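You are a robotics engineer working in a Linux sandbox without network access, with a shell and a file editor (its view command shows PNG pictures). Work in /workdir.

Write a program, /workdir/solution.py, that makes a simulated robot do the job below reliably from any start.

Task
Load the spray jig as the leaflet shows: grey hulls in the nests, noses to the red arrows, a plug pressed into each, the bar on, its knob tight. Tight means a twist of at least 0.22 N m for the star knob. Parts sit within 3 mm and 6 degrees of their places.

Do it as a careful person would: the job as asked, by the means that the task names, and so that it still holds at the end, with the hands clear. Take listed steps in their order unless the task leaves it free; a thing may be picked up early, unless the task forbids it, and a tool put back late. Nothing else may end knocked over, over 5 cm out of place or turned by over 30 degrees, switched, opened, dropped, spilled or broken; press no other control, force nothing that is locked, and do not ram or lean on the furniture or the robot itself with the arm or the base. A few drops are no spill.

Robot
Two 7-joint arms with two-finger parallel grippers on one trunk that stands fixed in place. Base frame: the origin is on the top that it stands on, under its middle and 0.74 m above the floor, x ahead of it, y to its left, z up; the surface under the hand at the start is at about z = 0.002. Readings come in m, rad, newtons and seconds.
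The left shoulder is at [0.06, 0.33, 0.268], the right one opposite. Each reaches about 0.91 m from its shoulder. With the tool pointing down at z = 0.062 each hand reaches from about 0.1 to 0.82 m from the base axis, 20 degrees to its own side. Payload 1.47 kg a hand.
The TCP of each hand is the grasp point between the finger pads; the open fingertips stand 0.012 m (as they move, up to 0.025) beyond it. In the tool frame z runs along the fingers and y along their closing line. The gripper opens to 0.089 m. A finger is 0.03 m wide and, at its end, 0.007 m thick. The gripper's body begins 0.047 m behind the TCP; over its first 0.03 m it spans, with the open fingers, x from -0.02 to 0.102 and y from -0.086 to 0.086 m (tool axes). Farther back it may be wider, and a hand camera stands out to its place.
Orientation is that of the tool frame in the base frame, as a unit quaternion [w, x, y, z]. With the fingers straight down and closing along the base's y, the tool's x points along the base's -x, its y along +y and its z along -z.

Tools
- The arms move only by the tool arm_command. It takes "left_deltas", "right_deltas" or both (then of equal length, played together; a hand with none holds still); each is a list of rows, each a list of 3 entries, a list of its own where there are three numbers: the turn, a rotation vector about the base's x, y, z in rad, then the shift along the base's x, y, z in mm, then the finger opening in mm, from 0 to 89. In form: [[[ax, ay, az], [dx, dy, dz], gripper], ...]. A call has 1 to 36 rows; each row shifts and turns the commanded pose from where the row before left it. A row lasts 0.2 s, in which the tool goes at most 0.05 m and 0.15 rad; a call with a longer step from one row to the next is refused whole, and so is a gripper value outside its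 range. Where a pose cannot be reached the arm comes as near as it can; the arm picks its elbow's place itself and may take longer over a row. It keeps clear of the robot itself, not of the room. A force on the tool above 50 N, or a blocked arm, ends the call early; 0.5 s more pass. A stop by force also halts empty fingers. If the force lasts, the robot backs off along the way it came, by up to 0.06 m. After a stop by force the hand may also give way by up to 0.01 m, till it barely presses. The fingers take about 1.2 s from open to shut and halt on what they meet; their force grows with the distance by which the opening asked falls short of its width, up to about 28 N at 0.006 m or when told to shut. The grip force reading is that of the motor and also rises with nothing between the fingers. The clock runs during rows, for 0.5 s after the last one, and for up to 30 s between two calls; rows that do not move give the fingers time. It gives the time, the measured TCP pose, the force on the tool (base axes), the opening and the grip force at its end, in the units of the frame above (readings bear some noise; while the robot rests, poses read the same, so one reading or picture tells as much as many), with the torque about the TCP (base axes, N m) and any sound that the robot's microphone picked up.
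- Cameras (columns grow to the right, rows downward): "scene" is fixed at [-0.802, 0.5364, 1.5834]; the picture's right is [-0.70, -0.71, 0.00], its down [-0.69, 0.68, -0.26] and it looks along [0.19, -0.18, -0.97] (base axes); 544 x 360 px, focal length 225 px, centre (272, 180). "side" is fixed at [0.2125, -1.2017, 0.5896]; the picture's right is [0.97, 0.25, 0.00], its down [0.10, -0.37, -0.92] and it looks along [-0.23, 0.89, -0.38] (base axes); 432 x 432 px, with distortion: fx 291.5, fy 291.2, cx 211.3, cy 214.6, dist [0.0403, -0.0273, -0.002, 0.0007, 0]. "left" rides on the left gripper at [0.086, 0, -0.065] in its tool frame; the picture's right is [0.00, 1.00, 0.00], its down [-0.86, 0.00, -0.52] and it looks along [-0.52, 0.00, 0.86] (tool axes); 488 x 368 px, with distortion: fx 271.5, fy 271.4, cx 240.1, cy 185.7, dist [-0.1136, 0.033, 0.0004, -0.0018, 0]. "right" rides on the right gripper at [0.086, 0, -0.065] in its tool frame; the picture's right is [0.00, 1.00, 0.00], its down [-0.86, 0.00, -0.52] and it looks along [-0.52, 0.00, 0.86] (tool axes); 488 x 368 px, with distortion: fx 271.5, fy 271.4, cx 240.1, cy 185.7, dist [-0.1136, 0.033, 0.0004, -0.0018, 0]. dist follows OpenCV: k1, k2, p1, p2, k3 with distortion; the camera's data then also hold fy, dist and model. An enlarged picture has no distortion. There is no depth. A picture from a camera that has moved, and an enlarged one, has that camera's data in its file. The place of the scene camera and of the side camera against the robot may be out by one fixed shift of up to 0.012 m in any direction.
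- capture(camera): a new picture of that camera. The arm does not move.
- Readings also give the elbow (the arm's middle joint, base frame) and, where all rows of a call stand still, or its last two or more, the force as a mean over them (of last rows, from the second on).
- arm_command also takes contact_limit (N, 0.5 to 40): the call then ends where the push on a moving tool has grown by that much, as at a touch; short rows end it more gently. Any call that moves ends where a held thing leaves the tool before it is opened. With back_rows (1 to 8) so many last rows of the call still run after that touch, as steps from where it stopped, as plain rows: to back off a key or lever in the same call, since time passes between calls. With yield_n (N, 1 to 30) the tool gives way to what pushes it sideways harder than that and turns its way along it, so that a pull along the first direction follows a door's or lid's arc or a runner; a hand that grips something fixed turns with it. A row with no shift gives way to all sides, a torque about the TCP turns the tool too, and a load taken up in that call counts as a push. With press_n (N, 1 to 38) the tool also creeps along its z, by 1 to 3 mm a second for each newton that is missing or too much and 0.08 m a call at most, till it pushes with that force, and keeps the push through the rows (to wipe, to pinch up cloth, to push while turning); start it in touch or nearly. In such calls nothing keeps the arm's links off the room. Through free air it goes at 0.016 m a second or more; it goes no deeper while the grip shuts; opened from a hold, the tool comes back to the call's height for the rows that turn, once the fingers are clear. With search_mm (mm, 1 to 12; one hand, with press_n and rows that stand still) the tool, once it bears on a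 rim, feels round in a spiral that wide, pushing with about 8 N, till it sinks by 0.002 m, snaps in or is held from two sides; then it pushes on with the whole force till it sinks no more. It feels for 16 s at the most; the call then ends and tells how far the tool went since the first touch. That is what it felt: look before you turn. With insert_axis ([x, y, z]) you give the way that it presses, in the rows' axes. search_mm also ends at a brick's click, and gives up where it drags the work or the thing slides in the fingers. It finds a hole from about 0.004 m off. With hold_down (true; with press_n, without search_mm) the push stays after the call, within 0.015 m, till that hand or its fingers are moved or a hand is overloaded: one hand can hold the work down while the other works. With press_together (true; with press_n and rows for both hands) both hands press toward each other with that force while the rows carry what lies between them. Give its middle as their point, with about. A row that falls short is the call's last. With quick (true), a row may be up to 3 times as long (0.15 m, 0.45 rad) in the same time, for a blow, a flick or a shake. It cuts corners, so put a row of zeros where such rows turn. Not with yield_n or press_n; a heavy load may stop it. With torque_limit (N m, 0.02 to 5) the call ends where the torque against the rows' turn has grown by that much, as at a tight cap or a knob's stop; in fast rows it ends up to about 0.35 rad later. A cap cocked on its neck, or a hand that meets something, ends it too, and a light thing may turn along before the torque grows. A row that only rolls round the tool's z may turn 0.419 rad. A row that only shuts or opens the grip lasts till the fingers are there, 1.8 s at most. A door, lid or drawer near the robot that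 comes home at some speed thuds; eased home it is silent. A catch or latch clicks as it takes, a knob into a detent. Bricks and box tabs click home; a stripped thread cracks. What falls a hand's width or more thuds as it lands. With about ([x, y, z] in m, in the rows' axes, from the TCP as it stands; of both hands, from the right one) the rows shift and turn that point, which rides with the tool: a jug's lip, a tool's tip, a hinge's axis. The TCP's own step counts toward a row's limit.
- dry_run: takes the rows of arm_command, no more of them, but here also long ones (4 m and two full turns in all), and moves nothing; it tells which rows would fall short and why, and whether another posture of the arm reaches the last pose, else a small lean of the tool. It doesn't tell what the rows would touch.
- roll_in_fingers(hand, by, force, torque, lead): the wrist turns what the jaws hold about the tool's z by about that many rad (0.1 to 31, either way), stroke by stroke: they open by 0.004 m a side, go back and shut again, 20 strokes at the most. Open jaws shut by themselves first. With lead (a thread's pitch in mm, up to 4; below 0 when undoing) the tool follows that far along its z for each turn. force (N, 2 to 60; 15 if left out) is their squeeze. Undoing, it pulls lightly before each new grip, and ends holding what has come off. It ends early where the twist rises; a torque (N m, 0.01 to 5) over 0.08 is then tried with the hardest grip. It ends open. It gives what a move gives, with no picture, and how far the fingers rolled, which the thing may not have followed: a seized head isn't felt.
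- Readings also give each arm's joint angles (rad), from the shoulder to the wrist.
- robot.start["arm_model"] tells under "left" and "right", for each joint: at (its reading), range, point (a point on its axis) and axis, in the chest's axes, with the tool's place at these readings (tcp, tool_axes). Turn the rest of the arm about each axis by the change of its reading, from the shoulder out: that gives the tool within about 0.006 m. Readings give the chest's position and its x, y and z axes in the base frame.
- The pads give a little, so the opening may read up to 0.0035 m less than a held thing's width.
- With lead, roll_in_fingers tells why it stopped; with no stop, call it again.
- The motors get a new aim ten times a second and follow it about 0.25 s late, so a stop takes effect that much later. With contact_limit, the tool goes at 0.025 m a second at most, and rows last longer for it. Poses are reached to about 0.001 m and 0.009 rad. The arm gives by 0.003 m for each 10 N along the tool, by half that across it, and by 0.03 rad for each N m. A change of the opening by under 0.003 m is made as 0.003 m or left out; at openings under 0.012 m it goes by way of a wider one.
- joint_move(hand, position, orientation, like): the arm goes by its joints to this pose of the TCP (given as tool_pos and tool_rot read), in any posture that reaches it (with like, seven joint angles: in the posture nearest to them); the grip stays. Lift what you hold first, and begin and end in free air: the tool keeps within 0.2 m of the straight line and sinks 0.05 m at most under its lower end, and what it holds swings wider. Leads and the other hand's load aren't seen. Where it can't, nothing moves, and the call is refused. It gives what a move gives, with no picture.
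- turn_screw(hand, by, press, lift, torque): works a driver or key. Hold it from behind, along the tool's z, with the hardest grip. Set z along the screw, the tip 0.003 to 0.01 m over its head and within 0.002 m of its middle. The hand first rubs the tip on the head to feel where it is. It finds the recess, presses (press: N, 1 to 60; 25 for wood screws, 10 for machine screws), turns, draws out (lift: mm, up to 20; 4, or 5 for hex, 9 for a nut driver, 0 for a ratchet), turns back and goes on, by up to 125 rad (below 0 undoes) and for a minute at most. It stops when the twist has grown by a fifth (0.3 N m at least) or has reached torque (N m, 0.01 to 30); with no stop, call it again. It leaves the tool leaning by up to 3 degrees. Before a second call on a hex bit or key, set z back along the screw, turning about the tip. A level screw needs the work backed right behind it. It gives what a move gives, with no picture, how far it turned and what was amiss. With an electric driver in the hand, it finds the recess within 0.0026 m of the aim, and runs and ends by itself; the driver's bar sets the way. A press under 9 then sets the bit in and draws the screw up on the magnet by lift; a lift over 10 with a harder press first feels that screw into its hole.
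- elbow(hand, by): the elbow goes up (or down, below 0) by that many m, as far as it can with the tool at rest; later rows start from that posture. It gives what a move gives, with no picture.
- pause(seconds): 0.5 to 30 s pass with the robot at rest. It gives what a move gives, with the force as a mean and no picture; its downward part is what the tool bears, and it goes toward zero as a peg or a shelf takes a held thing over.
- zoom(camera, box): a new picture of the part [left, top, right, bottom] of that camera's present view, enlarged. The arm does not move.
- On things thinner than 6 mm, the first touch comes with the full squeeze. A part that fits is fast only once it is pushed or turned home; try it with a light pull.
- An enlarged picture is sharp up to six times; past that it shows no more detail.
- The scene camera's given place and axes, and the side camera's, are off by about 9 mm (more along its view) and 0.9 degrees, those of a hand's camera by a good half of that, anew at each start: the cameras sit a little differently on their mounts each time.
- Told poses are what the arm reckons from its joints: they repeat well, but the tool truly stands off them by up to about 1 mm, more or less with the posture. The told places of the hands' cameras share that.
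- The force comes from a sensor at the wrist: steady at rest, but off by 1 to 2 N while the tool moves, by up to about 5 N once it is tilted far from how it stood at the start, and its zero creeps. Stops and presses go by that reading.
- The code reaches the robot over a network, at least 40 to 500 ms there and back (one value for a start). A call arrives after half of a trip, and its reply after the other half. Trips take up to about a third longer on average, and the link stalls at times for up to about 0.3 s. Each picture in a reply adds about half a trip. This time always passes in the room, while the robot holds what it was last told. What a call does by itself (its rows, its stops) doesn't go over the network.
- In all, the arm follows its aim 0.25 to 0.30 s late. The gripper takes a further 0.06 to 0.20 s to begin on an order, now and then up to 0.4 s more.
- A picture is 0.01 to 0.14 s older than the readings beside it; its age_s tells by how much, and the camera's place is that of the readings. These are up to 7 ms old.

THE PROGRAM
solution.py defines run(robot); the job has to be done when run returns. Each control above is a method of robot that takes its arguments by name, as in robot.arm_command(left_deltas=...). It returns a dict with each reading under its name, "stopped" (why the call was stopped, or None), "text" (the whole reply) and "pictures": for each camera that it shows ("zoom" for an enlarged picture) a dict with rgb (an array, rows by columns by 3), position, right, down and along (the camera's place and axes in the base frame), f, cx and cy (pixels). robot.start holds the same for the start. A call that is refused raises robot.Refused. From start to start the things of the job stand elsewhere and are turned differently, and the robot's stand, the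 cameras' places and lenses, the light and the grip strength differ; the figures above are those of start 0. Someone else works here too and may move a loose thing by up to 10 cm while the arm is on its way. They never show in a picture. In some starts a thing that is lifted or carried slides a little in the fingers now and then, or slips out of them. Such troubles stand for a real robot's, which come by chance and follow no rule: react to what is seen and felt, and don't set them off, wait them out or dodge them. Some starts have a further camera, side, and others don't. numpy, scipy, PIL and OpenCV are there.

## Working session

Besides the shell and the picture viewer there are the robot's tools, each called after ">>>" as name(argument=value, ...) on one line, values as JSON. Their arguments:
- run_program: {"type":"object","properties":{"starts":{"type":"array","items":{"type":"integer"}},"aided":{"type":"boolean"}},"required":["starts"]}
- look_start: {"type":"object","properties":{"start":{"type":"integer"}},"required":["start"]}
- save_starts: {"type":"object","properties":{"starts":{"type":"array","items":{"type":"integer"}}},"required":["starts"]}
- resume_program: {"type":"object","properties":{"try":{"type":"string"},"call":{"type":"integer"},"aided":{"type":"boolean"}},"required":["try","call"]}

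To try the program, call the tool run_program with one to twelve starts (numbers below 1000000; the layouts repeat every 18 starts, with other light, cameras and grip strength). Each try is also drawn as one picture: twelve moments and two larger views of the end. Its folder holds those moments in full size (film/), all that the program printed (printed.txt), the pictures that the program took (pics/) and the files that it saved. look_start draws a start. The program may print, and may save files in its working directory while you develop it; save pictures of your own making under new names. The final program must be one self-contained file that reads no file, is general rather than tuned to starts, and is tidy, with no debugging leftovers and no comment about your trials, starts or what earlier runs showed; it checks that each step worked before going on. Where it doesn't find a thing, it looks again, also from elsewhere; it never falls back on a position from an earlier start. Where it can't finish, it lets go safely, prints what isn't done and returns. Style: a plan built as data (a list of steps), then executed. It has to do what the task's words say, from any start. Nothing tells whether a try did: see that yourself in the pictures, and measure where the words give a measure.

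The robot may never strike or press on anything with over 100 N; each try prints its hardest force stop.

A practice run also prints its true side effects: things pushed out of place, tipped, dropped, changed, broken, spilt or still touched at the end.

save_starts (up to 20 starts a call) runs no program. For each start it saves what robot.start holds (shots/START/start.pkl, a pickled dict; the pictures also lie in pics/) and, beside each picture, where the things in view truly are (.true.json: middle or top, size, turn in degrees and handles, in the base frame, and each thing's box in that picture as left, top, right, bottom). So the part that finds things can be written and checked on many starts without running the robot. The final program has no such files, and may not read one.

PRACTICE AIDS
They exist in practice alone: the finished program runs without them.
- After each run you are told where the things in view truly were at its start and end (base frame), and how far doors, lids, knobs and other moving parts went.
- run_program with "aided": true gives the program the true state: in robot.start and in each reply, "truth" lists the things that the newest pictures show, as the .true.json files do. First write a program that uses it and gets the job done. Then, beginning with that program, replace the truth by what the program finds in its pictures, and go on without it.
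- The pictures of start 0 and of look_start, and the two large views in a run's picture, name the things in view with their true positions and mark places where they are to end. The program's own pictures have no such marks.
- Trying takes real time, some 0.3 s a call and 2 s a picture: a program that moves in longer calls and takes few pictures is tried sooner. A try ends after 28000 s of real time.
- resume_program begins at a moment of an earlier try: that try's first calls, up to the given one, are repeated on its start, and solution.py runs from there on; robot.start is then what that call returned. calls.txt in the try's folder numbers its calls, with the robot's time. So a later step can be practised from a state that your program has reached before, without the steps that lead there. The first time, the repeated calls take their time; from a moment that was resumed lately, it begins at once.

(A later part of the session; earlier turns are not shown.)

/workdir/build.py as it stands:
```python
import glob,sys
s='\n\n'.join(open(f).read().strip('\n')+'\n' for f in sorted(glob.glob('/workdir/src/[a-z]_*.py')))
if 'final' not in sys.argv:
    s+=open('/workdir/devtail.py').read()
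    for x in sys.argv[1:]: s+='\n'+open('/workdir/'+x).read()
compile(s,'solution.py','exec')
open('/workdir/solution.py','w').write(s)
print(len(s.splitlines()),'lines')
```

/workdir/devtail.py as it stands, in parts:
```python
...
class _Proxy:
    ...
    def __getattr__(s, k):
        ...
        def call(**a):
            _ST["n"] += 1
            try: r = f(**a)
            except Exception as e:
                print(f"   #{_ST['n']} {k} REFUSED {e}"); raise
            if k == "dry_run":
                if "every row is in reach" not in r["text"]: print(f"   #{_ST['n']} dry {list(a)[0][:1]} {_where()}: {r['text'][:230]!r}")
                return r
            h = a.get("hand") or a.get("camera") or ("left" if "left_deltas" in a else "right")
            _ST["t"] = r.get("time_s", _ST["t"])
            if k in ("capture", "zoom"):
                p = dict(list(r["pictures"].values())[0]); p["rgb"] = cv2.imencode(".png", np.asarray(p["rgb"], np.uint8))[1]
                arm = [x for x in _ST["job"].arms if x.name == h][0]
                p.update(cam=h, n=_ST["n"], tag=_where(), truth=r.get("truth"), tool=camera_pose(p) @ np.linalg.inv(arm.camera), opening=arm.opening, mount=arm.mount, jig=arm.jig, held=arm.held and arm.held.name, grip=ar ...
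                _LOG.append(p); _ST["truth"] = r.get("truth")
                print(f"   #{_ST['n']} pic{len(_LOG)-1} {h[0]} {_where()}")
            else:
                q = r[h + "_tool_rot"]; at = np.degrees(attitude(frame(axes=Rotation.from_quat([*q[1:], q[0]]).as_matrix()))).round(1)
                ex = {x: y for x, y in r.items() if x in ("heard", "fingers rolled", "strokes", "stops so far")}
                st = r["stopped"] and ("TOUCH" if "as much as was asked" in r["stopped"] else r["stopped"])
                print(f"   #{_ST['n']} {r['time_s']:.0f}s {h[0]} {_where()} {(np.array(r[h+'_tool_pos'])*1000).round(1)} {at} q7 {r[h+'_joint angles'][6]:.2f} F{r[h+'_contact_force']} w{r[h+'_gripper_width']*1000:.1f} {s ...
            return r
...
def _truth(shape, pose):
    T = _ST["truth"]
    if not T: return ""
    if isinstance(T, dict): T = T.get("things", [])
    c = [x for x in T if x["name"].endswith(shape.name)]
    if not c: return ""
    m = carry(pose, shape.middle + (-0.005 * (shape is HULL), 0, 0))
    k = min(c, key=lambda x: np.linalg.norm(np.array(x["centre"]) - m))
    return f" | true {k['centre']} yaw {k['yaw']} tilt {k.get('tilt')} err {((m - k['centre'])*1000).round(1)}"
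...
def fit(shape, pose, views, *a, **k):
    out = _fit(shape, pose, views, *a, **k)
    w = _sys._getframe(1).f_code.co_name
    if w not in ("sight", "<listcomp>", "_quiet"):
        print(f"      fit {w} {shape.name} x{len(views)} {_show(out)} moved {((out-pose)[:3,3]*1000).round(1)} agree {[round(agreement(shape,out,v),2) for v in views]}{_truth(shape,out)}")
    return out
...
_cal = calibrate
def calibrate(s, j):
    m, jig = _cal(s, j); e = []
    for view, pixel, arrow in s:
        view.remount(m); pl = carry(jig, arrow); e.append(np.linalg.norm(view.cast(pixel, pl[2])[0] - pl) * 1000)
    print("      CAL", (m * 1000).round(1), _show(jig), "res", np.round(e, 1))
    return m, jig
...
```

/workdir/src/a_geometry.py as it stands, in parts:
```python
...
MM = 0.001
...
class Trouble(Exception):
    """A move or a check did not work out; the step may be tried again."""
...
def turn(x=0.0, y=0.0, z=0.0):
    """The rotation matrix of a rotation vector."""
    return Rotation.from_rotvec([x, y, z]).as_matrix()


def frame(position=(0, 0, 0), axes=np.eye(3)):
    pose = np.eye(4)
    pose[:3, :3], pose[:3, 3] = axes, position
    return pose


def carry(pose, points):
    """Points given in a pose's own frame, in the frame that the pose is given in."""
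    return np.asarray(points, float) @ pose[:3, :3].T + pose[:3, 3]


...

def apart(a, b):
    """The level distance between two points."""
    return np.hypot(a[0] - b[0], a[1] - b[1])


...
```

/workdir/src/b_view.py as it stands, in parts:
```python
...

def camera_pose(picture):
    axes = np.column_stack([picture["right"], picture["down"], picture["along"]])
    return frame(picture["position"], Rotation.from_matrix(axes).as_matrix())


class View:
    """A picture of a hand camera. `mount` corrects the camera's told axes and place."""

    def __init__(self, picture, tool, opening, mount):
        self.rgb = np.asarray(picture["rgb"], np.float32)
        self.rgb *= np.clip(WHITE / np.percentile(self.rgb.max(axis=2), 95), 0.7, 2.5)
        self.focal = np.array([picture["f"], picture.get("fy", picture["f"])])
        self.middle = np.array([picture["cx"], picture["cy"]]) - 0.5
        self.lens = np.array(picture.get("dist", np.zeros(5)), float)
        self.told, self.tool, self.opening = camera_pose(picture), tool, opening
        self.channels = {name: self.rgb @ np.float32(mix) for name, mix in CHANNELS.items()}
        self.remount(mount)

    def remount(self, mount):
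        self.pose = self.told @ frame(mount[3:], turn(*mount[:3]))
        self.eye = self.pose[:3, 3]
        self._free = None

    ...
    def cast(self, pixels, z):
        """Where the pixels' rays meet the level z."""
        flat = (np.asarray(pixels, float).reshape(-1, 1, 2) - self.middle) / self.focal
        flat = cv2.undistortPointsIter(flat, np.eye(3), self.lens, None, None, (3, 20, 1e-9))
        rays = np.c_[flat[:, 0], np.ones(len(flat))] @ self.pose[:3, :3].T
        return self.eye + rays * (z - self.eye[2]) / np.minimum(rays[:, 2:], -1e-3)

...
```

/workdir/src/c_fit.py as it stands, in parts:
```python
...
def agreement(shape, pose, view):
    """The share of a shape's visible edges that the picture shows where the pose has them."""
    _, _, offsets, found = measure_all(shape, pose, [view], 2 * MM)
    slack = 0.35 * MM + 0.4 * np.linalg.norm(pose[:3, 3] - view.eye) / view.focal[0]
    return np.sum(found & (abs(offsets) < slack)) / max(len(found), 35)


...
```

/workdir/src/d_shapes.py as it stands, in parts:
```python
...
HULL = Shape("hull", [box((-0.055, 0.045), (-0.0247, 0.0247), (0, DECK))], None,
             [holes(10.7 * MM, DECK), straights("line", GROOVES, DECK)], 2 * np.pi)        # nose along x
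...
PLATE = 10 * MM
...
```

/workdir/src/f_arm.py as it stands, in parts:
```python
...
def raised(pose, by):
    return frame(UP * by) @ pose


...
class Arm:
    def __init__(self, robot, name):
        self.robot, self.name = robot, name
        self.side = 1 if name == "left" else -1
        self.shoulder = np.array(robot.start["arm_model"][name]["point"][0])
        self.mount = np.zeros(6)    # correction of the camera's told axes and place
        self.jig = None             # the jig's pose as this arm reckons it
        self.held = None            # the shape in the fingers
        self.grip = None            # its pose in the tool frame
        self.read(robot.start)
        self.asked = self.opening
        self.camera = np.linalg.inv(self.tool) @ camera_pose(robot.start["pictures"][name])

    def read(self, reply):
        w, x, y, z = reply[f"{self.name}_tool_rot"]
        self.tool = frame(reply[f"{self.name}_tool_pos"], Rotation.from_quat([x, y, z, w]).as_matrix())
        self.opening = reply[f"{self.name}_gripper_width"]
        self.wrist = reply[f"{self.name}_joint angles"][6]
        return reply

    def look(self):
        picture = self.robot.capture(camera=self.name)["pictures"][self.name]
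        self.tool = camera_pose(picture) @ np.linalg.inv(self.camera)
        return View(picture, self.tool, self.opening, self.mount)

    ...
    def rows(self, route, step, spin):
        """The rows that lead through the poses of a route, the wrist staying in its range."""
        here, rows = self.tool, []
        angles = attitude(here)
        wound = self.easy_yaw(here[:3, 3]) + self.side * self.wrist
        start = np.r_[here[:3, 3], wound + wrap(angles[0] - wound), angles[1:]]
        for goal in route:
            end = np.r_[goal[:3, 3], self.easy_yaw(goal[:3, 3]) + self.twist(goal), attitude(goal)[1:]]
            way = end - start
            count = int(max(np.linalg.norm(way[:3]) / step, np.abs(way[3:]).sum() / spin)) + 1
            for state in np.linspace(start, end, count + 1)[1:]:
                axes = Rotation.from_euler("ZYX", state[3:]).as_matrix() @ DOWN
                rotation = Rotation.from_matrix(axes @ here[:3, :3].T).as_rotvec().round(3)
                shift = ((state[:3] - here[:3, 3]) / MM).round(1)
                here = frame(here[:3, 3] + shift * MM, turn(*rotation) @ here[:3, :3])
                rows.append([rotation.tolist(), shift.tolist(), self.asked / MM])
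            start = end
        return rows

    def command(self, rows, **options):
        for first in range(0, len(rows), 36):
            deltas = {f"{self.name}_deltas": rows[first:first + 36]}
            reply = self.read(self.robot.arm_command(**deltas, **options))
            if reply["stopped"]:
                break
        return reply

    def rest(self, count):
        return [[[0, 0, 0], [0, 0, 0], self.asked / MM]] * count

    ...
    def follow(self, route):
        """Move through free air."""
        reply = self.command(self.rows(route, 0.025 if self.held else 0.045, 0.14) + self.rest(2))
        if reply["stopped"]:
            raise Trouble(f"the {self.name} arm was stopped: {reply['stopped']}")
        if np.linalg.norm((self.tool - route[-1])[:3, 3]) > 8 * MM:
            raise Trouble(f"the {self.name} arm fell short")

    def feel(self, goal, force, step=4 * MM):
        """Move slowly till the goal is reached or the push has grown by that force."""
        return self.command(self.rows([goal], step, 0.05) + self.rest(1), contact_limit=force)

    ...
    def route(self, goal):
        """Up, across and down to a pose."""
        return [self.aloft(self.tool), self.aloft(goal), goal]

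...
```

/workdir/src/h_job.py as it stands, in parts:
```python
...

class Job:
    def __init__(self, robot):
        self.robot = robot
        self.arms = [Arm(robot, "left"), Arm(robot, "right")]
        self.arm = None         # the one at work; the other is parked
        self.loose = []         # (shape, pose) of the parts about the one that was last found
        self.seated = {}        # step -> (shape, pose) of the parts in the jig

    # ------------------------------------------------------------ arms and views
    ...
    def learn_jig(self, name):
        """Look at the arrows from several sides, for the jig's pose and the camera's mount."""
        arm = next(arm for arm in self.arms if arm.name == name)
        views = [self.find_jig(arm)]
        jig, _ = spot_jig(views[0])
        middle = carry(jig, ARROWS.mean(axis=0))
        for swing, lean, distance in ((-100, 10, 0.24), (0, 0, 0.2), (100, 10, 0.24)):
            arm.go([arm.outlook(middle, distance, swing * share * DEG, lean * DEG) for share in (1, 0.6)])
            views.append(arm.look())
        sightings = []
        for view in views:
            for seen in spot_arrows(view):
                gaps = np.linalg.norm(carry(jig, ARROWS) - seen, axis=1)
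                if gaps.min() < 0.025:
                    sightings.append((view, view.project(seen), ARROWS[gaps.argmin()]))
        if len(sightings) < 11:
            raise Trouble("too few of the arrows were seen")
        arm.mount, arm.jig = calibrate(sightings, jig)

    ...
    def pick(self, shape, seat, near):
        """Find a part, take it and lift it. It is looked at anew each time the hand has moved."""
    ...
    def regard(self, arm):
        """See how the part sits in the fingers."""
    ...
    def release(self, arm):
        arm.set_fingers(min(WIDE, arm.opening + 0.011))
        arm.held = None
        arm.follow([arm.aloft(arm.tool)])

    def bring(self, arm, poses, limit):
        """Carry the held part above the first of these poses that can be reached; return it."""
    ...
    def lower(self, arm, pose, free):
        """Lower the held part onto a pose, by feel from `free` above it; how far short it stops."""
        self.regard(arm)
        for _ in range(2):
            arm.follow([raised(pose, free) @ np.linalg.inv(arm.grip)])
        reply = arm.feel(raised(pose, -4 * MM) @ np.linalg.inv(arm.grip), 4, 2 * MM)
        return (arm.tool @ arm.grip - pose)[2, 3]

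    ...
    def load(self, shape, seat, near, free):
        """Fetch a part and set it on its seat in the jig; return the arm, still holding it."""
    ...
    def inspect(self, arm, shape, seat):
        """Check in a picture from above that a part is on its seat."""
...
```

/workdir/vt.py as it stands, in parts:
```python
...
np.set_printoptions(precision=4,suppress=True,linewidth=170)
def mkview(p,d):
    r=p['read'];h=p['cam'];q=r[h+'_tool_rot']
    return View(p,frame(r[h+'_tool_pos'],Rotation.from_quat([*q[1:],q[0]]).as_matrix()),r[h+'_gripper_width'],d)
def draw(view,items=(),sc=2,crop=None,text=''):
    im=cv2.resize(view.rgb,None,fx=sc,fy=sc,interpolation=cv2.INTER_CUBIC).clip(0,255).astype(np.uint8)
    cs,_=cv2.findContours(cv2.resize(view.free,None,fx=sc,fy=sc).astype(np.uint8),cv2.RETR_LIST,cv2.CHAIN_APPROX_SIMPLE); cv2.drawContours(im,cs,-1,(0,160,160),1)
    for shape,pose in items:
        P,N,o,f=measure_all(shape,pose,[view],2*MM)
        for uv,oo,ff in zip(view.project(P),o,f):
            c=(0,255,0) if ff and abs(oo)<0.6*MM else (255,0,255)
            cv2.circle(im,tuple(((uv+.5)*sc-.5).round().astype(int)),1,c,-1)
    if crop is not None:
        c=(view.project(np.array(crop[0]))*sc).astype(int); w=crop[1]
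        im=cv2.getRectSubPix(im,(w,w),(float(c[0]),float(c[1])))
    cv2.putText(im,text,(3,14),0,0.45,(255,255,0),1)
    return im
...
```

```bash
cd /workdir; ls -la --time-style=full-iso runs/013_start0 runs/013_start3 | grep -E "printed|solution|film.png"; grep left runs/013_start0/printed.txt | cut -c1-140; grep left runs/013_start3/printed.txt | cut -c1-140
```

```text
-rw-r--r--  1 agent agent 1154300 1970-01-01 00:00:00.000000000 +0000 film.png
-rw-r--r--  1 agent agent    3869 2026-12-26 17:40:20.749942188 +0000 printed.txt
-rw-r--r--  1 agent agent   52049 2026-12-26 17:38:22.957736289 +0000 solution.py
-rw-r--r--  1 agent agent 1247915 1970-01-01 00:00:00.000000000 +0000 film.png
-rw-r--r--  1 agent agent    3701 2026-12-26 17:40:23.983356183 +0000 printed.txt
-rw-r--r--  1 agent agent   52049 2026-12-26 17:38:21.972923735 +0000 solution.py
left far [ 0.2  0.2 -0.4][-2.  4. -0.] | [ 0.6 -0.1 -0.1][-2.  4. -0.] | [ 0.6 -0.1 -0.1][-2.  4. -0.] | [ 0.6 -0.1 -0.1][-2.  4. -0.]
left down60 [-0.9  0.  -0.7][-2.  6. -2.] | [-0.7  0.  -0.3][-2.  4. -0.] | [-0.7  0.  -0.3][-2.  4. -0.] | [-0.7  0.  -0.3][-2.  4. -0.]
left down10 slow [-0.3 -0.1 -0.4][-2.  4. -0.] | [-0.2 -0.2 -0.2][-2.  4. -0.] | [-0.2 -0.1 -0.2][-2.  4. -0.] | [-0.2 -0.1 -0.2][-2.  4. -0
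left x+1 [ 0.6  0.  -0.2][-2.  4. -0.] | [ 0.5 -0.1 -0.2][-2.  4. -0.] | [ 0.5 -0.1 -0.2][-2.  4. -0.] | [ 0.5 -0.1 -0.2][-2.  4. -0.]
left y-.5 yaw+4 [ 0.5  0.4 -0.2][-2.  4. -4.] | [ 0.5  0.4 -0.2][-2.  4. -4.] | [ 0.5  0.4 -0.2][-2.  4. -4.] | [ 0.5  0.4 -0.2][-2.  4. -4.
left up [-0.1 -0.2  0.3][-4.  2. -0.] | [-0.  -0.2 -0.1][-2.  4. -0.] | [-0.  -0.2 -0.1][-2.  4. -0.] | [-0.  -0.2 -0.1][-2.  4. -0.]
left down60 med [-0.2 -0.1 -0.3][-2.  6. -2.] | [-0.2 -0.1 -0.1][-2.  4. -0.] | [-0.2 -0.1 -0.1][-2.  4. -0.] | [-0.2 -0.1 -0.1][-2.  4. -0.
left far [ 0.2 -0.5 -0. ][ 0.  4. -0.] | [ 0.2 -0.2 -0.3][-2.  4. -0.] | [ 0.2 -0.2 -0.3][-2.  4. -0.] | [ 0.2 -0.2 -0.3][-2.  4. -0.]
left down60 [ 0.2  0.  -0.4][-2.  4. -2.] | [ 0.2  0.3 -0.4][-2.  4. -0.] | [ 0.2  0.3 -0.4][-2.  4. -0.] | [ 0.2  0.3 -0.4][-2.  4. -0.]
left down10 slow [ 0.2  0.2 -0.3][-2.  4. -0.] | [ 0.3  0.1 -0.1][-2.  4. -0.] | [ 0.3  0.1 -0.1][-2.  4. -0.] | [ 0.3  0.1 -0.1][-2.  4. -0
left x+1 [-0.7  0.1 -0.1][-2.  4. -0.] | [-0.7  0.1 -0.1][-2.  4. -0.] | [-0.7  0.1 -0.1][-2.  4. -0.] | [-0.7  0.1 -0.1][-2.  4. -0.]
left y-.5 yaw+4 [-0.  -0.1 -0. ][-2.  4. -4.] | [-0.  -0.1 -0. ][-2.  4. -4.] | [-0.  -0.1 -0.1][-2.  4. -4.] | [-0.  -0.1 -0. ][-2.  4. -4.
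left up [-0.1  0.1 -0.2][-4.  4. -0.] | [-0.3  0.2  0.1][-2.  4. -0.] | [-0.3  0.2  0.2][-2.  4. -0.] | [-0.3  0.2  0.1][-2.  4. -0.]
left down60 med [-0.2 -0.1  0.3][-2.  4. -2.] | [-0.2 -0.1  0.3][-2.  4. -0.] | [-0.1 -0.1  0.3][-2.  4. -0.] | [-0.1 -0.1  0.3][-2.  4. -0.
left far [ 0.   0.3 -0.4][ 6. -2.  6.] | [0.2 0.2 0. ][ 4. -2.  2.] | [ 0.2  0.2 -0.1][ 4. -2.  2.] | [ 0.2  0.2 -0.1][ 4. -2.  2.]
left down60 [ 0.3 -0.4  0. ][2. 0. 2.] | [ 0.2 -0.2  0. ][0. 0. 2.] | [ 0.2 -0.2  0. ][0. 0. 2.] | [ 0.2 -0.2  0. ][0. 0. 2.]
left down10 slow [0.  0.2 0. ][-0.  2.  2.] | [0.1 0.1 0.1][0. 0. 2.] | [0.1 0.1 0.1][0. 0. 2.] | [0.1 0.1 0.1][0. 0. 2.]
left x+1 [0.4 0.6 0.1][0. 0. 2.] | [0.3 0.5 0.1][0. 0. 2.] | [0.3 0.5 0.1][0. 0. 2.] | [0.3 0.5 0.1][0. 0. 2.]
left y-.5 yaw+4 [ 0.5 -0.  -0.1][ 0.  0. -2.] | [ 0.5 -0.  -0.1][ 0.  0. -2.] | [ 0.5 -0.  -0.1][ 0.  0. -2.] | [ 0.5 -0.  -0.1][ 0.  0. -2.
left up [-0.6  0.8  0.3][-2. -2.  2.] | [0.2 0.3 0.2][0. 0. 2.] | [0.2 0.3 0.2][0. 0. 2.] | [0.2 0.3 0.2][0. 0. 2.]
left down60 med [-0.2  0.3 -0.1][-0.  2.  2.] | [0.  0.5 0.1][0. 0. 2.] | [-0.1  0.5  0. ][0. 0. 2.] | [-0.1  0.5  0. ][0. 0. 2.]
left far [0.  0.1 0.1][2. 0. 2.] | [-0.1  0.4  0.1][0. 0. 2.] | [-0.1  0.4  0.1][0. 0. 2.] | [-0.1  0.4  0.1][0. 0. 2.]
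left down60 [-0.3  0.4 -0.1][-0.  2.  2.] | [-0.3  0.5  0.2][0. 0. 2.] | [-0.3  0.5  0.2][0. 0. 2.] | [-0.3  0.5  0.2][0. 0. 2.]
left down10 slow [-0.5  0.4  0. ][0. 0. 2.] | [-0.5  0.3  0.3][0. 0. 2.] | [-0.5  0.3  0.2][0. 0. 2.] | [-0.5  0.3  0.2][0. 0. 2.]
left x+1 [ 0.2 -0.4  0.2][0. 0. 2.] | [ 0.  -0.4  0. ][0. 0. 2.] | [ 0.  -0.4  0. ][0. 0. 2.] | [ 0.  -0.4  0. ][0. 0. 2.]
left y-.5 yaw+4 [0.  0.1 0. ][ 0.  0. -2.] | [0.  0.1 0. ][ 0.  0. -2.] | [0.  0.1 0. ][ 0.  0. -2.] | [0.  0.1 0. ][ 0.  0. -2.]
left up [0.  1.  0.2][-2. -0.  2.] | [ 0.1  0.9 -0.1][0. 0. 2.] | [ 0.1  0.9 -0.1][0. 0. 2.] | [ 0.1  0.9 -0.1][0. 0. 2.]
left down60 med [0.3 0.1 0.1][0. 0. 2.] | [0.2 0.1 0.5][0. 0. 2.] | [0.3 0.1 0.4][0. 0. 2.] | [0.2 0.1 0.4][0. 0. 2.]
```

```bash
cd /workdir && python3 - <<'E'
exec(open('vt.py').read())
import re
L=pickle.load(open('runs/012_start0/log.pkl','rb'))
lines=open('runs/012_start0/printed.txt').read().splitlines()
last={}
for l in lines:
    m=re.match(r'\s+#(\d+) \d+s ([lr]) \S+ \[([^\]]*)\] \[([^\]]*)\]',l)
    if m: last[m[2]]=(np.array(m[3].split(),float),np.array(m[4].split(),float))
    m=re.match(r'\s+#(\d+) pic(\d+) ([lr]) (\S+)',l)
    if m:
        p=L[int(m[2])]; t=p['tool']; d=t[:3,3]*1000-last[m[3]][0]
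        print(m[2],m[3],last[m[3]][0],last[m[3]][1],'base',d.round(1),'tool',(d@t[:3,:3]).round(1))
E
```

```text
0 l [265.4  90.8 287.4] [130.4  23.   -0.2] base [ 1.2 -1.1  0.4] tool [ 1.6 -0.2  0.3]
1 l [276.3  67.3 165.9] [26.6  9.8  0.1] base [ 0.1 -0.2  0.1] tool [-0.  -0.2 -0.1]
2 l [256.5  63.8 130.2] [126.4   0.1  -0.1] base [ 1.3 -1.6 -0.3] tool [ 2.1 -0.1  0.3]
3 l [247.6  45.4 166.4] [-133.7    9.9    0.1] base [2.2 0.2 0.3] tool [1.7 1.4 0. ]
4 r [286.9  14.7 285.6] [-123.8   23.    -0.2] base [ 1.8 -0.6  0.4] tool [ 0.6  1.9 -0.2]
5 r [245.1  73.5 164.8] [143.  10.   0.] base [ 0.9 -1.6 -0.2] tool [1.6 0.7 0.5]
6 r [258.3  57.3 128.3] [-117.7    0.2   -0.1] base [ 1.5 -0.6  0.1] tool [ 0.2  1.6 -0.1]
7 r [278.8  56.3 164.2] [-17.3  10.1   0.1] base [0.3 0.1 0.2] tool [-0.3  0.2 -0.2]
8 r [ 282.4 -297.6  245.7] [-171.4   23.1   -0.1] base [ 1.3 -1.5  0.2] tool [1.1 1.7 0.3]
9 r [ 489.9 -314.9   92.4] [-174.7   -0.1    0.1] base [ 0.9 -1.4 -0.3] tool [0.8 1.5 0.3]
10 r [ 489.8 -317.1   36.4] [-173.3   -0.2    0.1] base [ 1.1 -1.5  0. ] tool [ 0.9  1.7 -0. ]
11 r [ 490.2 -317.4  109.8] [-173.3   -0.2    0.1] base [ 1.4 -1.5 -0.3] tool [1.2 1.6 0.3]
12 r [340.6 -59.8 109.5] [-179.5   -1.    -0.3] base [ 1.1 -1.6 -0.1] tool [1.1 1.6 0.1]
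13 r [341.8 -61.4 101.3] [179.9  -1.3   0.5] base [ 1.2 -1.4 -0.1] tool [1.2 1.4 0.1]
14 r [ 282.3 -297.   245.9] [-171.9   23.1   -0.6] base [ 1.9 -1.2 -0.1] tool [1.6 1.5 0.7]
15 l [ 436.8 -240.4   92.1] [11.1 -0.5  0.3] base [-0.2  0.2  0. ] tool [ 0.2  0.3 -0. ]
16 l [ 436.4 -240.2   36. ] [10.6 -0.1 -0.1] base [-0.2 -0.1  0.1] tool [ 0.2 -0.1 -0.1]
17 l [ 436.2 -241.   110. ] [10.6 -0.1 -0.1] base [ 0.   0.4 -0.5] tool [-0.1  0.4  0.5]
18 l [340.5  13.2 109.8] [179.9  -0.5  -0.1] base [ 2.3 -0.8 -0.1] tool [2.3 0.8 0.1]
19 l [225.6  19.3 110.3] [-179.9   -0.3   -0.2] base [ 2.3 -0.8  0. ] tool [ 2.3  0.8 -0. ]
20 r [ 282.7 -298.3  245.5] [-171.6   23.     0.1] base [ 1.8 -1.5  0.3] tool [1.5 1.8 0.3]
21 r [ 361.5 -380.5  246. ] [170.   23.1  -0.3] base [ 1.2 -1.3  0.1] tool [1.3 1.  0.5]
22 r [ 152.  -176.8  245.6] [-46.5  23.    0. ] base [0.3 0.1 0.4] tool [ 0.   0.3 -0.4]
23 r [222.9  19.8  97.8] [-177.5    0.1    0. ] base [ 0.9 -1.2  0.1] tool [ 0.9  1.3 -0.1]
24 r [224.7  17.   36.6] [-179.7   -0.2   -0.3] base [ 1.1 -1.7 -0.2] tool [1.1 1.7 0.2]
25 r [224.7  16.6 110.3] [-179.7   -0.3   -0.3] base [ 1.  -1.4 -0. ] tool [1.  1.4 0. ]
26 r [340.3  13.7 108.8] [-179.6   -5.    -0.2] base [ 1.  -1.3 -0.3] tool [1.  1.3 0.2]
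27 r [341.5  11.7 102.1] [-179.8   -5.3   -0.1] base [ 1.1 -1.4 -0.1] tool [ 1.1  1.4 -0. ]
28 l [285.2 394.7 247.6] [-164.1   22.8   -0.1] base [ 2.2 -0.4  0.6] tool [2.1 0.9 0.2]
29 l [357.  413.7  97.4] [-164.9   -0.1   -0. ] base [ 2.3 -0.2 -0.3] tool [2.2 0.8 0.3]
30 l [360.1 413.2  35.4] [-165.4   -0.1   -0. ] base [ 2.5 -0.   0.1] tool [ 2.4  0.7 -0.1]
31 l [360.2 413.2 109.8] [-165.3    0.     0. ] base [ 2.4 -0.5  0.1] tool [ 2.2  1.  -0.1]
32 l [339.8 106.  109.5] [-179.9    0.2   -0.3] base [ 2.4 -0.5 -0.1] tool [2.4 0.5 0.1]
33 l [226.8  19.4 109.1] [-179.7   -0.     0.1] base [ 2.3 -0.6 -0.2] tool [2.3 0.6 0.2]
34 l [283.6 394.  247.3] [-164.    23.    -0.1] base [ 2.1 -0.3  0.3] tool [1.9 0.8 0.5]
35 l [331.6 493.6  97.6] [-160.4    0.1   -0.1] base [ 2.6 -0.2 -0.2] tool [2.4 1.  0.2]
36 l [334.  493.   34.4] [-160.4   -0.1   -0.1] base [ 2.7 -0.1 -0.1] tool [2.5 1.  0.1]
37 l [334.1 493.1 109. ] [-160.4   -0.1   -0.1] base [ 2.3 -0.1  0.2] tool [ 2.1  0.9 -0.2]
38 l [339.4 105.8 108.3] [179.9   0.1  -0.1] base [ 2.1 -0.7  0.1] tool [ 2.1  0.7 -0.1]
39 l [226.6  19.9 108.6] [-179.8    0.1    0. ] base [ 2.3 -0.9 -0.1] tool [2.3 1.  0.1]
```

```bash
cd /workdir && python3 - <<'E'
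p='/workdir/src/b_view.py'; s=open(p).read()
s=s.replace('''def camera_pose(picture):
    axes = np.column_stack([picture["right"], picture["down"], picture["along"]])
    return frame(picture["position"], Rotation.from_matrix(axes).as_matrix())


''','')
s=s.replace('''    """A picture of a hand camera. `mount` corrects the camera's told axes and place."""

    def __init__(self, picture, tool, opening, mount):''','''    """A picture of a hand camera; `camera` is that camera's pose in the tool frame."""

    def __init__(self, picture, tool, opening, camera):''')
s=s.replace("self.told, self.tool, self.opening = camera_pose(picture), tool, opening","self.tool, self.opening = tool, opening")
s=s.replace("self.remount(mount)","self.remount(camera)").replace('''    def remount(self, mount):
        self.pose = self.told @ frame(mount[3:], turn(*mount[:3]))''','''    def remount(self, camera):
        self.pose = self.tool @ camera''')
open(p,'w').write(s)
p='/workdir/src/f_arm.py'; s=open(p).read()
s=s.replace('''        self.mount = np.zeros(6)    # correction of the camera's told axes and place
''','')
s=s.replace('''        self.camera = np.linalg.inv(self.tool) @ camera_pose(robot.start["pictures"][name])
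''','''        self.aim = self.tool        # the commanded pose, from which the next rows start
        told = robot.start["pictures"][name]
        axes = Rotation.from_matrix(np.column_stack([told["right"], told["down"], told["along"]]))
        self.camera = np.linalg.inv(self.tool) @ frame(told["position"], axes.as_matrix())
''')
s=s.replace('''        self.tool = camera_pose(picture) @ np.linalg.inv(self.camera)
        return View(picture, self.tool, self.opening, self.mount)''','''        return View(picture, self.tool, self.opening, self.camera)''')
s=s.replace("here, rows = self.tool, []","here, rows = self.aim, []")
s=s.replace('''        if np.linalg.norm((self.tool - route[-1])[:3, 3]) > 8 * MM:
            raise Trouble(f"the {self.name} arm fell short")
''','''        if np.linalg.norm((self.tool - route[-1])[:3, 3]) > 8 * MM:
            raise Trouble(f"the {self.name} arm fell short")
        self.aim = between(route[-1], self.tool, 0.4)       # each reading scatters a little
''')
s=s.replace('''            if reply["stopped"]:
                break
        return reply
''','''            if reply["stopped"]:
                break
        if any(any(row[0]) or any(row[1]) for row in rows):
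            self.aim = self.tool
        return reply
''')
open(p,'w').write(s)
p='/workdir/src/a_geometry.py'; s=open(p).read()
s=s.replace('''def apart(a, b):''','''def between(a, b, share):
    """The pose that share of the way from a to b."""
    spin = Rotation.from_matrix(b[:3, :3] @ a[:3, :3].T).as_rotvec()
    return frame(a[:3, 3] + share * (b - a)[:3, 3], turn(*share * spin) @ a[:3, :3])


def apart(a, b):''')
open(p,'w').write(s)
p='/workdir/src/h_job.py'; s=open(p).read()
a=s.index('def calibrate'); b=s.index('class Job')
s=s[:a]+'''def calibrate(sightings, camera, jig):
    """Correct the camera's mount and the jig's pose by the arrows seen: (view, pixel, arrow)."""
    def corrected(state):
        return (camera @ frame(state[3:6], turn(*state[:3])),
                frame(jig[:3, 3] + state[6:9], turn(z=state[9]) @ jig[:3, :3]))

    def misses(state):
        mount, pose = corrected(state)
        rows = []
        for view, pixel, arrow in sightings:
            view.remount(mount)
            place = carry(pose, arrow)
            rows.append((view.cast(pixel, place[2])[0] - place)[:2] / (0.3 * MM))
        return np.r_[np.ravel(rows), state / ([0.015] * 3 + [0.008] * 3 + [1, 1, 1 * MM, 1])]

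    result = least_squares(misses, np.zeros(10), loss="soft_l1", x_scale=0.01)
    if np.median(abs(result.fun[:-10])) > 2:
        raise Trouble("the views of the arrows don't agree")
    return corrected(result.x)


'''+s[b:]
s=s.replace("arm.mount, arm.jig = calibrate(sightings, jig)","arm.camera, arm.jig = calibrate(sightings, arm.camera, jig)")
s=s.replace('''        for _ in range(2):
            arm.follow([raised(pose, free) @ np.linalg.inv(arm.grip)])
''','''        arm.follow([raised(pose, free) @ np.linalg.inv(arm.grip)])
''')
open(p,'w').write(s)
p='/workdir/devtail.py'; s=open(p).read()
s=s.replace("tool=camera_pose(p) @ np.linalg.inv(arm.camera), opening=arm.opening, mount=arm.mount","tool=arm.tool, opening=arm.opening, camera=arm.camera")
s=s.replace('''def calibrate(s, j):
    m, jig = _cal(s, j); e = []''','''def calibrate(s, c, j):
    m, jig = _cal(s, c, j); e = []''').replace("(m * 1000).round(1)","(m[:3,3] * 1000).round(1), (Rotation.from_matrix(c[:3,:3].T@m[:3,:3]).as_rotvec()*1000).round(1)")
s=s.replace("-0.005 * (shape is HULL)","-0.003 * (shape is HULL)").replace("[round(agreement(shape,out,v),2) for v in views]","[round(float(agreement(shape,out,v)),2) for v in views]")
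open(p,'w').write(s)
p='/workdir/vt.py'; s=open(p).read()
a=s.index('def mkview'); b=s.index('def draw')
s=s[:a]+'''def mkview(p,d=np.zeros(6)):
    if 'camera' in p:
        q=dict(p); q['rgb']=cv2.imdecode(p['rgb'],1); return View(q,p['tool'],p['opening'],p['camera'])
    r=p['read'];h=p['cam'];q=r[h+'_tool_rot']
    tool=frame(r[h+'_tool_pos'],Rotation.from_quat([*q[1:],q[0]]).as_matrix())
    told=frame(p['position'],Rotation.from_matrix(np.column_stack([p['right'],p['down'],p['along']])).as_matrix())
    return View(p,tool,r[h+'_gripper_width'],np.linalg.inv(tool)@told@frame(d[3:],turn(*d[:3])))
def LOG(run): return pickle.load(open(glob.glob(f'/workdir/runs/{run}*/log.pkl')[0],'rb'))
'''+s[b:]
s=s.replace("[a-e]_*","[a-h]_*")
open(p,'w').write(s)
E
cat > x2.py <<'E'
def _run(robot):
    job=Job(robot)
    job.learn_jig("left"); job.learn_jig("right")
    for y in (0.046,-0.046):
        seat=frame((0,y,PLATE))
        arm=job.pick(HULL,seat,carry(job.arms[0].jig,(-0.05,np.sign(y)*0.35,0)))
        pose=job.bring(arm,[arm.jig@seat],5)
        job.regard(arm)
        G=np.linalg.inv(arm.grip)
        def rel(): return (np.linalg.inv(pose)@arm.tool@arm.grip)[:3,3].round(4)*1000
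        def at(x,y,z): return pose@frame(np.array([x,y,z])*MM)@G
        for x,yy in ((0,0),(-2,0),(-4,0),(-6,0),(2,0),(4,0),(-1,1.5),(-1,3),(-1,-1.5),(-1,-3)):
            arm.follow([at(x,yy,7)]); arm.feel(at(x,yy,-3),3,1*MM); print('PROBE',arm.name,x,yy,rel())
            arm.follow([at(x,yy,7)])
        arm.follow([at(-1,0,7)]); arm.feel(at(-1,0,-3),10,1*MM); print('PROBE in',rel())
        z=rel()[2]+0.7
        for d in ((8,0),(-10,0),(-1,6),(-1,-6)):
            arm.follow([at(-1,0,z)]); arm.feel(at(*d,z),3,0.7*MM); print('PROBE side',d,rel())
        arm.follow([at(-1,0,z)])
        job.regard(arm); print('PROBE end',rel())
        job.release(arm)
        job.seated[HULL,y]=HULL,job.inspect(arm,HULL,seat)
E
python3 build.py x2.py
```

```text
1120 lines
```

>>> run_program(starts=[0,3,8], aided=true)

```text
start 0: the program ran to its end; ended at 246 s after 150 calls; force stops 0; side effects: none; picture: runs/014_start0/film.png
truly, at the start (base frame, m): primed hull middle [0.313, 0.486, 0.017], turned -70.0 degrees; primed hull middle [0.338, 0.408, 0.017], turned -75.0 degrees; primed hull middle [0.456, -0.237, 0.017], turned 100.0 degrees; primed hull middle [0.468, -0.318, 0.017], turned -84.0 degrees; clamp bar middle [0.438, 0.065, 0.008], turned -96.0 degrees; masking plug middle [0.224, 0.372, 0.015], turned -72.0 degrees; masking plug middle [0.338, -0.254, 0.015], turned -82.0 degrees; masking plug middle [0.349, -0.335, 0.015], turned -82.0 degrees; star knob middle [0.158, -0.115, 0.011], turned 157.0 degrees; blue kitting tray middle [0.283, 0.434, 0.007], turned -72.0 degrees; leaflet middle [0.599, 0.06, 0.133], turned -91.0 degrees
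truly, at the end (base frame, m): primed hull middle [0.313, 0.486, 0.017], turned -70.0 degrees; primed hull middle [0.318, 0.106, 0.021], turned -90.0 degrees; primed hull middle [0.456, -0.237, 0.017], turned 100.0 degrees; primed hull middle [0.318, 0.014, 0.021], turned -90.0 degrees; clamp bar middle [0.438, 0.065, 0.008], turned -96.0 degrees; masking plug middle [0.338, -0.254, 0.015], turned -82.0 degrees; masking plug middle [0.349, -0.335, 0.015], turned -82.0 degrees; star knob middle [0.158, -0.115, 0.011], turned 157.0 degrees; leaflet middle [0.599, 0.06, 0.133], turned -91.0 degrees; shipping label middle [0.209, -0.66, 0.075], turned -90.0 degrees; label feeder middle [0.235, -0.66, 0.038], turned -90.0 degrees; blue kitting tray middle [0.283, 0.434, 0.007], turned -72.0 degrees; blue kitting tray middle [0.418, -0.284, 0.007], turned -82.0 degrees; green model box middle [0.024, -0.62, 0.021], turned -2.0 degrees
 left -1 -1.5 [-0.9 -0.8  3.3]
   #132 220s l follow<_run [340.2 108.3  46.7] [179.8   0.    0.2] q7 0.66 F[0.2, 0.1, -0.8] w49.5  
   #133 221s l follow<_run [339.5 109.   46.4] [179.8   0.    0.2] q7 0.66 F[0.2, 0.0, -0.8] w49.5  
   #134 223s l feel<_run [340.9 109.1  44.4] [-179.7   -0.3   -0.2] q7 0.67 F[-0.3, 0.0, -0.1] w49.5 TOUCH 
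PROBE left -1 -3 [-1.8 -3.3  4.8]
   #135 224s l follow<_run [339.2 108.8  46.2] [179.8   0.1   0.1] q7 0.66 F[-0.1, 0.0, -0.8] w49.5  
   #136 226s l follow<_run [339.2 106.   47. ] [179.8   0.1   0.1] q7 0.67 F[-0.1, 0.2, -1.0] w49.5  
   #137 229s l feel<_run [339.7 105.9  40.4] [179.8  -0.1   0.1] q7 0.67 F[0.1, 0.6, 0.5] w49.5 TOUCH 
PROBE in [-0.7 -0.2  0.7]
   #138 230s l follow<_run [339.7 106.   41. ] [179.8  -0.1   0.1] q7 0.67 F[0.2, 0.2, -0.5] w49.5  
   #139 233s l feel<_run [334.2 105.8  41.9] [179.8  -0.2   0.1] q7 0.68 F[0.8, 0.7, 0.9] w49.5 TOUCH 
PROBE side (8, 0) [ 4.8 -0.   2.3]
   #140 234s l follow<_run [340.3 105.7  40.3] [-179.8   -0.2    0.1] q7 0.68 F[0.0, 0.5, -0.7] w49.5  
   #141 236s l feel<_run [340.6 105.7  40.3] [-179.8   -0.1    0.1] q7 0.68 F[0.2, 0.6, -0.2] w49.5 TOUCH 
PROBE side (-10, 0) [-1.6  0.2  0.6]
   #142 237s l follow<_run [340.3 105.7  40.8] [179.7  -0.1   0.1] q7 0.67 F[-0.1, 0.1, -0.8] w49.5  
   #143 239s l feel<_run [339.8 105.6  40.3] [179.8  -0.1   0.1] q7 0.67 F[0.1, 0.8, -0.1] w49.5 TOUCH 
PROBE side (-1, 6) [-0.8  0.1  0.6]
   #144 240s l follow<_run [339.9 105.9  41.3] [179.7  -0.1   0.1] q7 0.67 F[0.0, 0.4, -0.8] w49.5  
   #145 242s l feel<_run [340.4 106.7  41.8] [-179.8   -0.     0.1] q7 0.68 F[0.4, -0.7, -0.6] w49.5 TOUCH 
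PROBE side (-1, -6) [-1.5 -0.8  2.1]
   #146 243s l follow<_run [339.5 106.   41.3] [179.7   0.    0.1] q7 0.67 F[0.5, -0.2, -0.9] w49.5  
   #147 pic20 l look<regard<_run
      fit regard hull x1 [315.4 106.3 12.4] yaw 179.4 up(0.0,0.0,1.00) moved [-0.1 -0.  -0. ] agree [0.94] | true [0.318, 0.106, 0.022] yaw -90.0 tilt 0 err [0.4 0.3 1.1]
PROBE end [-0.5 -0.3  1.6]
   #148 244s l set_fingers<release<_run [339.8 105.8  40.8] [179.7   0.    0.2] q7 0.67 F[0.3, -0.1, -0.2] w60.1  
   #149 246s l follow<release<_run [339.9 105.7 100.9] [179.7   0.    0.2] q7 0.65 F[0.4, 0.4, 0.0] w60.1  
   #150 pic21 l look<inspect<_run
      fit <genexpr> hull x1 [314.7 106.1 10.8] yaw 179.4 up(0.0,0.0,1.00) moved [-0.2  0.   0. ] agree [0.98] | true [0.318, 0.106, 0.021] yaw -90.0 tilt 0 err [-0.3  0.1  0.6]
END real 214s cpu 5s robot 246s calls 150 pics 22

start 3: the program ran to its end; ended at 256 s after 150 calls; force stops 0; side effects: none; picture: runs/014_start3/film.png
truly, at the start (base frame, m): primed hull middle [0.348, 0.384, 0.017], turned -97.0 degrees; primed hull middle [0.335, 0.304, 0.017], turned -102.0 degrees; primed hull middle [0.355, -0.275, 0.017], turned 102.0 degrees; primed hull middle [0.369, -0.356, 0.017], turned -82.0 degrees; clamp bar middle [0.51, 0.041, 0.008], turned -91.0 degrees; masking plug middle [0.23, 0.404, 0.015], turned -99.0 degrees; masking plug middle [0.217, 0.323, 0.015], turned -99.0 degrees; masking plug middle [0.237, -0.295, 0.015], turned -80.0 degrees; masking plug middle [0.251, -0.376, 0.015], turned -80.0 degrees; star knob middle [0.178, 0.058, 0.011], turned 75.0 degrees; leaflet middle [0.643, -0.027, 0.133], turned -88.0 degrees; blue kitting tray middle [0.318, -0.323, 0.007], turned -80.0 degrees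; blue kitting tray middle [0.297, 0.351, 0.007], turned -99.0 degrees
truly, at the end (base frame, m): primed hull middle [0.367, 0.056, 0.021], turned -90.0 degrees; primed hull middle [0.335, 0.304, 0.017], turned -102.0 degrees; primed hull middle [0.355, -0.275, 0.017], turned 102.0 degrees; primed hull middle [0.368, -0.036, 0.021], turned -90.0 degrees; clamp bar middle [0.51, 0.041, 0.008], turned -91.0 degrees; masking plug middle [0.217, 0.323, 0.015], turned -99.0 degrees; masking plug middle [0.237, -0.295, 0.015], turned -80.0 degrees; masking plug middle [0.251, -0.376, 0.015], turned -80.0 degrees; star knob middle [0.178, 0.058, 0.011], turned 75.0 degrees; leaflet middle [0.643, -0.027, 0.133], turned -88.0 degrees; shipping label middle [0.259, -0.71, 0.075], turned -90.0 degrees; blue kitting tray middle [0.297, 0.351, 0.007], turned -99.0 degrees; label feeder middle [0.285, -0.71, 0.038], turned -90.0 degrees; blue kitting tray middle [0.318, -0.323, 0.007], turned -80.0 degrees; green model box middle [0.074, -0.67, 0.021], turned -2.0 degrees
follow<_run [389.   58.3  46.2] [-179.9   -0.3   -0.1] q7 0.34 F[-0.1, -0.4, -0.3] w49.6  
   #133 229s l follow<_run [389.7  59.5  46.2] [-179.9   -0.3   -0.1] q7 0.33 F[0.0, -0.6, -0.6] w49.6  
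   #134 231s l feel<_run [389.8  59.6  44.4] [-179.9   -0.2   -0.2] q7 0.33 F[-0.2, -0.5, 0.5] w49.6 TOUCH 
PROBE left -1 -3 [-1.1 -3.6  4.9]
   #135 232s l follow<_run [390.2  58.7  46.1] [-179.9   -0.9   -0. ] q7 0.33 F[0.1, -0.4, -0.4] w49.6  
   #136 234s l follow<_run [390.1  55.6  46.6] [-179.9   -0.9   -0. ] q7 0.33 F[-0.1, -0.4, -0.5] w49.6  
   #137 237s l feel<_run [390.6  55.5  40.4] [-179.9   -0.9   -0. ] q7 0.31 F[-0.5, -0.1, 1.0] w49.6 TOUCH 
PROBE in [-1.6  0.6  1.2]
   #138 238s l follow<_run [389.2  56.2  41. ] [-179.9   -0.9   -0. ] q7 0.32 F[0.1, -0.5, -0.2] w49.6  
   #139 241s l feel<_run [382.6  56.6  42.3] [-179.9   -0.6   -0.1] q7 0.35 F[0.4, -0.3, 1.1] w49.6 TOUCH 
PROBE side (8, 0) [ 6.3 -0.6  2.9]
   #140 242s l follow<_run [390.4  55.7  40.2] [-179.9   -0.3   -0.1] q7 0.32 F[-0.1, -0.2, 1.3] w49.6  
   #141 245s l feel<_run [393.5  56.   40.8] [-179.9   -0.5   -0.1] q7 0.32 F[0.0, -0.2, 0.9] w49.6 TOUCH 
PROBE side (-10, 0) [-4.7  0.   1.4]
   #142 246s l follow<_run [389.6  55.9  40.6] [-179.9   -1.    -0.5] q7 0.33 F[0.0, -0.3, -0.1] w49.6  
   #143 248s l feel<_run [389.8  55.4  40.5] [-179.9   -1.    -0.5] q7 0.33 F[-0.1, 0.2, 0.6] w49.6 TOUCH 
PROBE side (-1, 6) [-0.7  0.5  1.3]
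   #144 249s l follow<_run [389.6  55.7  41.2] [-179.9   -0.8   -0. ] q7 0.32 F[0.0, -0.2, -0.3] w49.6  
   #145 251s l feel<_run [389.5  56.9  41.9] [-179.9   -0.8    0.1] q7 0.32 F[0.2, -1.1, -0.1] w49.6 TOUCH 
PROBE side (-1, -6) [-0.5 -0.7  2.6]
   #146 252s l follow<_run [389.7  56.3  41. ] [-179.9   -0.8    0.1] q7 0.32 F[0.3, -0.3, -0.3] w49.6  
   #147 pic20 l look<regard<_run
      fit regard hull x1 [365.7 56.2 11.8] yaw 180.0 up(0.1,0.2,1.00) moved [ 0. -0.  0.] agree [0.96] | true [0.367, 0.056, 0.022] yaw -90.0 tilt 1 err [1.8 0.3 0.5]
PROBE end [-0.8 -0.1  1.7]
   #148 254s l set_fingers<release<_run [389.6  56.1  41.1] [-179.9   -0.3   -0.1] q7 0.33 F[0.0, -0.4, 0.4] w60.8  
   #149 256s l follow<release<_run [389.   56.2 100.7] [-179.9   -0.3   -0.1] q7 0.55 F[-0.1, -0.5, 0.4] w60.8  
   #150 pic21 l look<inspect<_run
      fit <genexpr> hull x1 [364.0 56.4 10.0] yaw -180.0 up(0.0,0.0,1.00) moved [-1.   0.3  0. ] agree [0.97] | true [0.367, 0.056, 0.021] yaw -90.0 tilt 0 err [-0.   0.4 -0.2]
END real 228s cpu 5s robot 256s calls 150 pics 22

start 8: the program ran to its end; ended at 155 s after 98 calls; force stops 0; side effects: jig hull is still touched; picture: runs/014_start8/film.png
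truly, at the start (base frame, m): primed hull middle [0.473, 0.425, 0.017], turned -72.0 degrees; primed hull middle [0.497, 0.346, 0.017], turned -77.0 degrees; primed hull middle [0.432, -0.316, 0.017], turned 85.0 degrees; primed hull middle [0.421, -0.397, 0.017], turned -99.0 degrees; clamp bar middle [0.48, -0.011, 0.008], turned -94.0 degrees; masking plug middle [0.358, 0.391, 0.015], turned -74.0 degrees; masking plug middle [0.382, 0.312, 0.015], turned -74.0 degrees; masking plug middle [0.313, -0.3, 0.015], turned -97.0 degrees; masking plug middle [0.302, -0.381, 0.015], turned -97.0 degrees; star knob middle [0.159, -0.034, 0.011], turned 150.0 degrees; blue kitting tray middle [0.382, -0.35, 0.007], turned -97.0 degrees; blue kitting tray middle [0.442, 0.373, 0.007], turned -74.0 degrees; leaflet middle [0.639, -0.009, 0.133], turned -90.0 degrees
truly, at the end (base frame, m): primed hull middle [0.474, 0.425, 0.017], turned -72.0 degrees; primed hull middle [0.472, 0.36, 0.017], turned -71.0 degrees; primed hull middle [0.371, -0.036, 0.021], turned -90.0 degrees; primed hull middle [0.421, -0.397, 0.017], turned -99.0 degrees; clamp bar middle [0.48, -0.011, 0.008], turned -94.0 degrees; masking plug middle [0.358, 0.391, 0.015], turned -74.0 degrees; masking plug middle [0.382, 0.312, 0.015], turned -74.0 degrees; masking plug middle [0.313, -0.3, 0.015], turned -97.0 degrees; masking plug middle [0.302, -0.381, 0.015], turned -97.0 degrees; star knob middle [0.159, -0.034, 0.011], turned 150.0 degrees; blue kitting tray middle [0.442, 0.373, 0.007], turned -74.0 degrees; shipping label middle [0.259, -0.71, 0.075], turned -90.0 degrees; label feeder middle [0.285, -0.71, 0.038], turned -90.0 degrees; blue kitting tray middle [0.382, -0.35, 0.007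], turned -97.0 degrees; leaflet middle [0.639, -0.009, 0.133], turned -90.0 degrees; green model box middle [0.074, -0.67, 0.021], turned -2.0 degrees
 40.6] [ 0.  -0.7 -0.2] q7 -2.11 F[0.2, -0.1, -0.2] w61.2  
   #87 138s r follow<release<_run [392.  -36.  100.8] [ 0.  -0.6 -0.2] q7 -2.27 F[0.1, -0.3, -0.1] w61.2  
   #88 pic14 r look<inspect<_run
      fit <genexpr> hull x1 [366.6 -35.6 10.3] yaw 179.3 up(0.0,0.0,1.00) moved [1.8 0.8 0. ] agree [0.91] | true [0.371, -0.036, 0.021] yaw -90.0 tilt 0 err [-1.4  0.4  0. ]
   #90 145s r follow<go<park<use [ 310.1 -500.2  300. ] [146.1   0.   -0.4] q7 -0.28 F[0.3, -0.2, -0.1] w61.2  
   #92 148s l follow<go<overlook<search [331.3 354.9 234.1] [-174.7   23.1    0. ] q7 0.38 F[0.2, -0.2, -0.2] w88.7  
   #93 pic15 l look<overlook<search<pick
      sight hull [492.7 344.9 4.1] yaw -166.3 up(0.0,0.0,1.00) agree 0.75 | true [0.497, 0.346, 0.017] yaw -77.0 tilt 0 err [-1.4 -0.4 -2.1]
      sight hull [469.8 423.5 4.3] yaw -161.6 up(0.0,0.0,1.00) agree 0.74 | true [0.473, 0.425, 0.017] yaw -72.0 tilt 0 err [-0.4 -0.5 -2. ]
      sight plug [381.0 311.7 2.6] yaw 0.0 up(0.0,0.0,1.00) agree 1.00 | true [0.382, 0.312, 0.015] yaw -74.0 tilt 0 err [-1.  -0.3 -3.4]
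      sight plug [357.9 391.4 2.7] yaw 0.0 up(0.0,0.0,1.00) agree 1.00 | true [0.358, 0.391, 0.015] yaw -74.0 tilt 0 err [-0.1  0.4 -3.3]
   #95 151s l follow<approach<pick<_run [517.3 351.4  92.7] [-166.4    0.3    0. ] q7 0.05 F[0.2, -0.1, 0.1] w64.8  
   #96 pic16 l look<pick<_run
      sight hull [493.1 345.4 5.6] yaw -166.7 up(0.0,0.0,1.00) agree 0.98 | true [0.497, 0.346, 0.017] yaw -77.0 tilt 0 err [-1.   0.1 -0.7]
      sight hull [470.2 423.7 5.4] yaw -161.6 up(0.0,0.0,1.00) agree 0.97 | true [0.473, 0.425, 0.017] yaw -72.0 tilt 0 err [-0.  -0.3 -0.9]
      fit pick hull x2 [492.5 345.0 4.7] yaw -166.5 up(0.0,0.0,1.00) moved [-0.6 -0.4 -0.9] agree [0.75, 0.94] | true [0.497, 0.346, 0.017] yaw -77.0 tilt 0 err [-1.5 -0.3 -1.6]
   #97 153s l follow<pick<_run [516.1 350.8  68.9] [-166.6    0.3    0. ] q7 0.00 F[0.1, 0.0, 0.1] w64.8  
   #98 155s l feel<pick<_run [517.2 351.5  47. ] [-166.4    0.3   -0.2] q7 -0.04 F[0.3, 0.0, 0.6] w65.3 TOUCH 
CRASH Traceback (most recent call last):
  File "solution.py", line 1093, in run
    _run(_Proxy(robot))
    ~~~~^^^^^^^^^^^^^^^
  File "solution.py", line 1104, in _run
    arm=job.pick(HULL,seat,carry(job.arms[0].jig,(-0.05,np.sign(y)*0.35,0)))
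  File "solution.py", line 852, in pick
    raise Trouble(f"the fingers met something beside the {shape.name}")
<run_path>.Trouble: the fingers met something beside the hull

END real 131s cpu 5s robot 155s calls 98 pics 17
```

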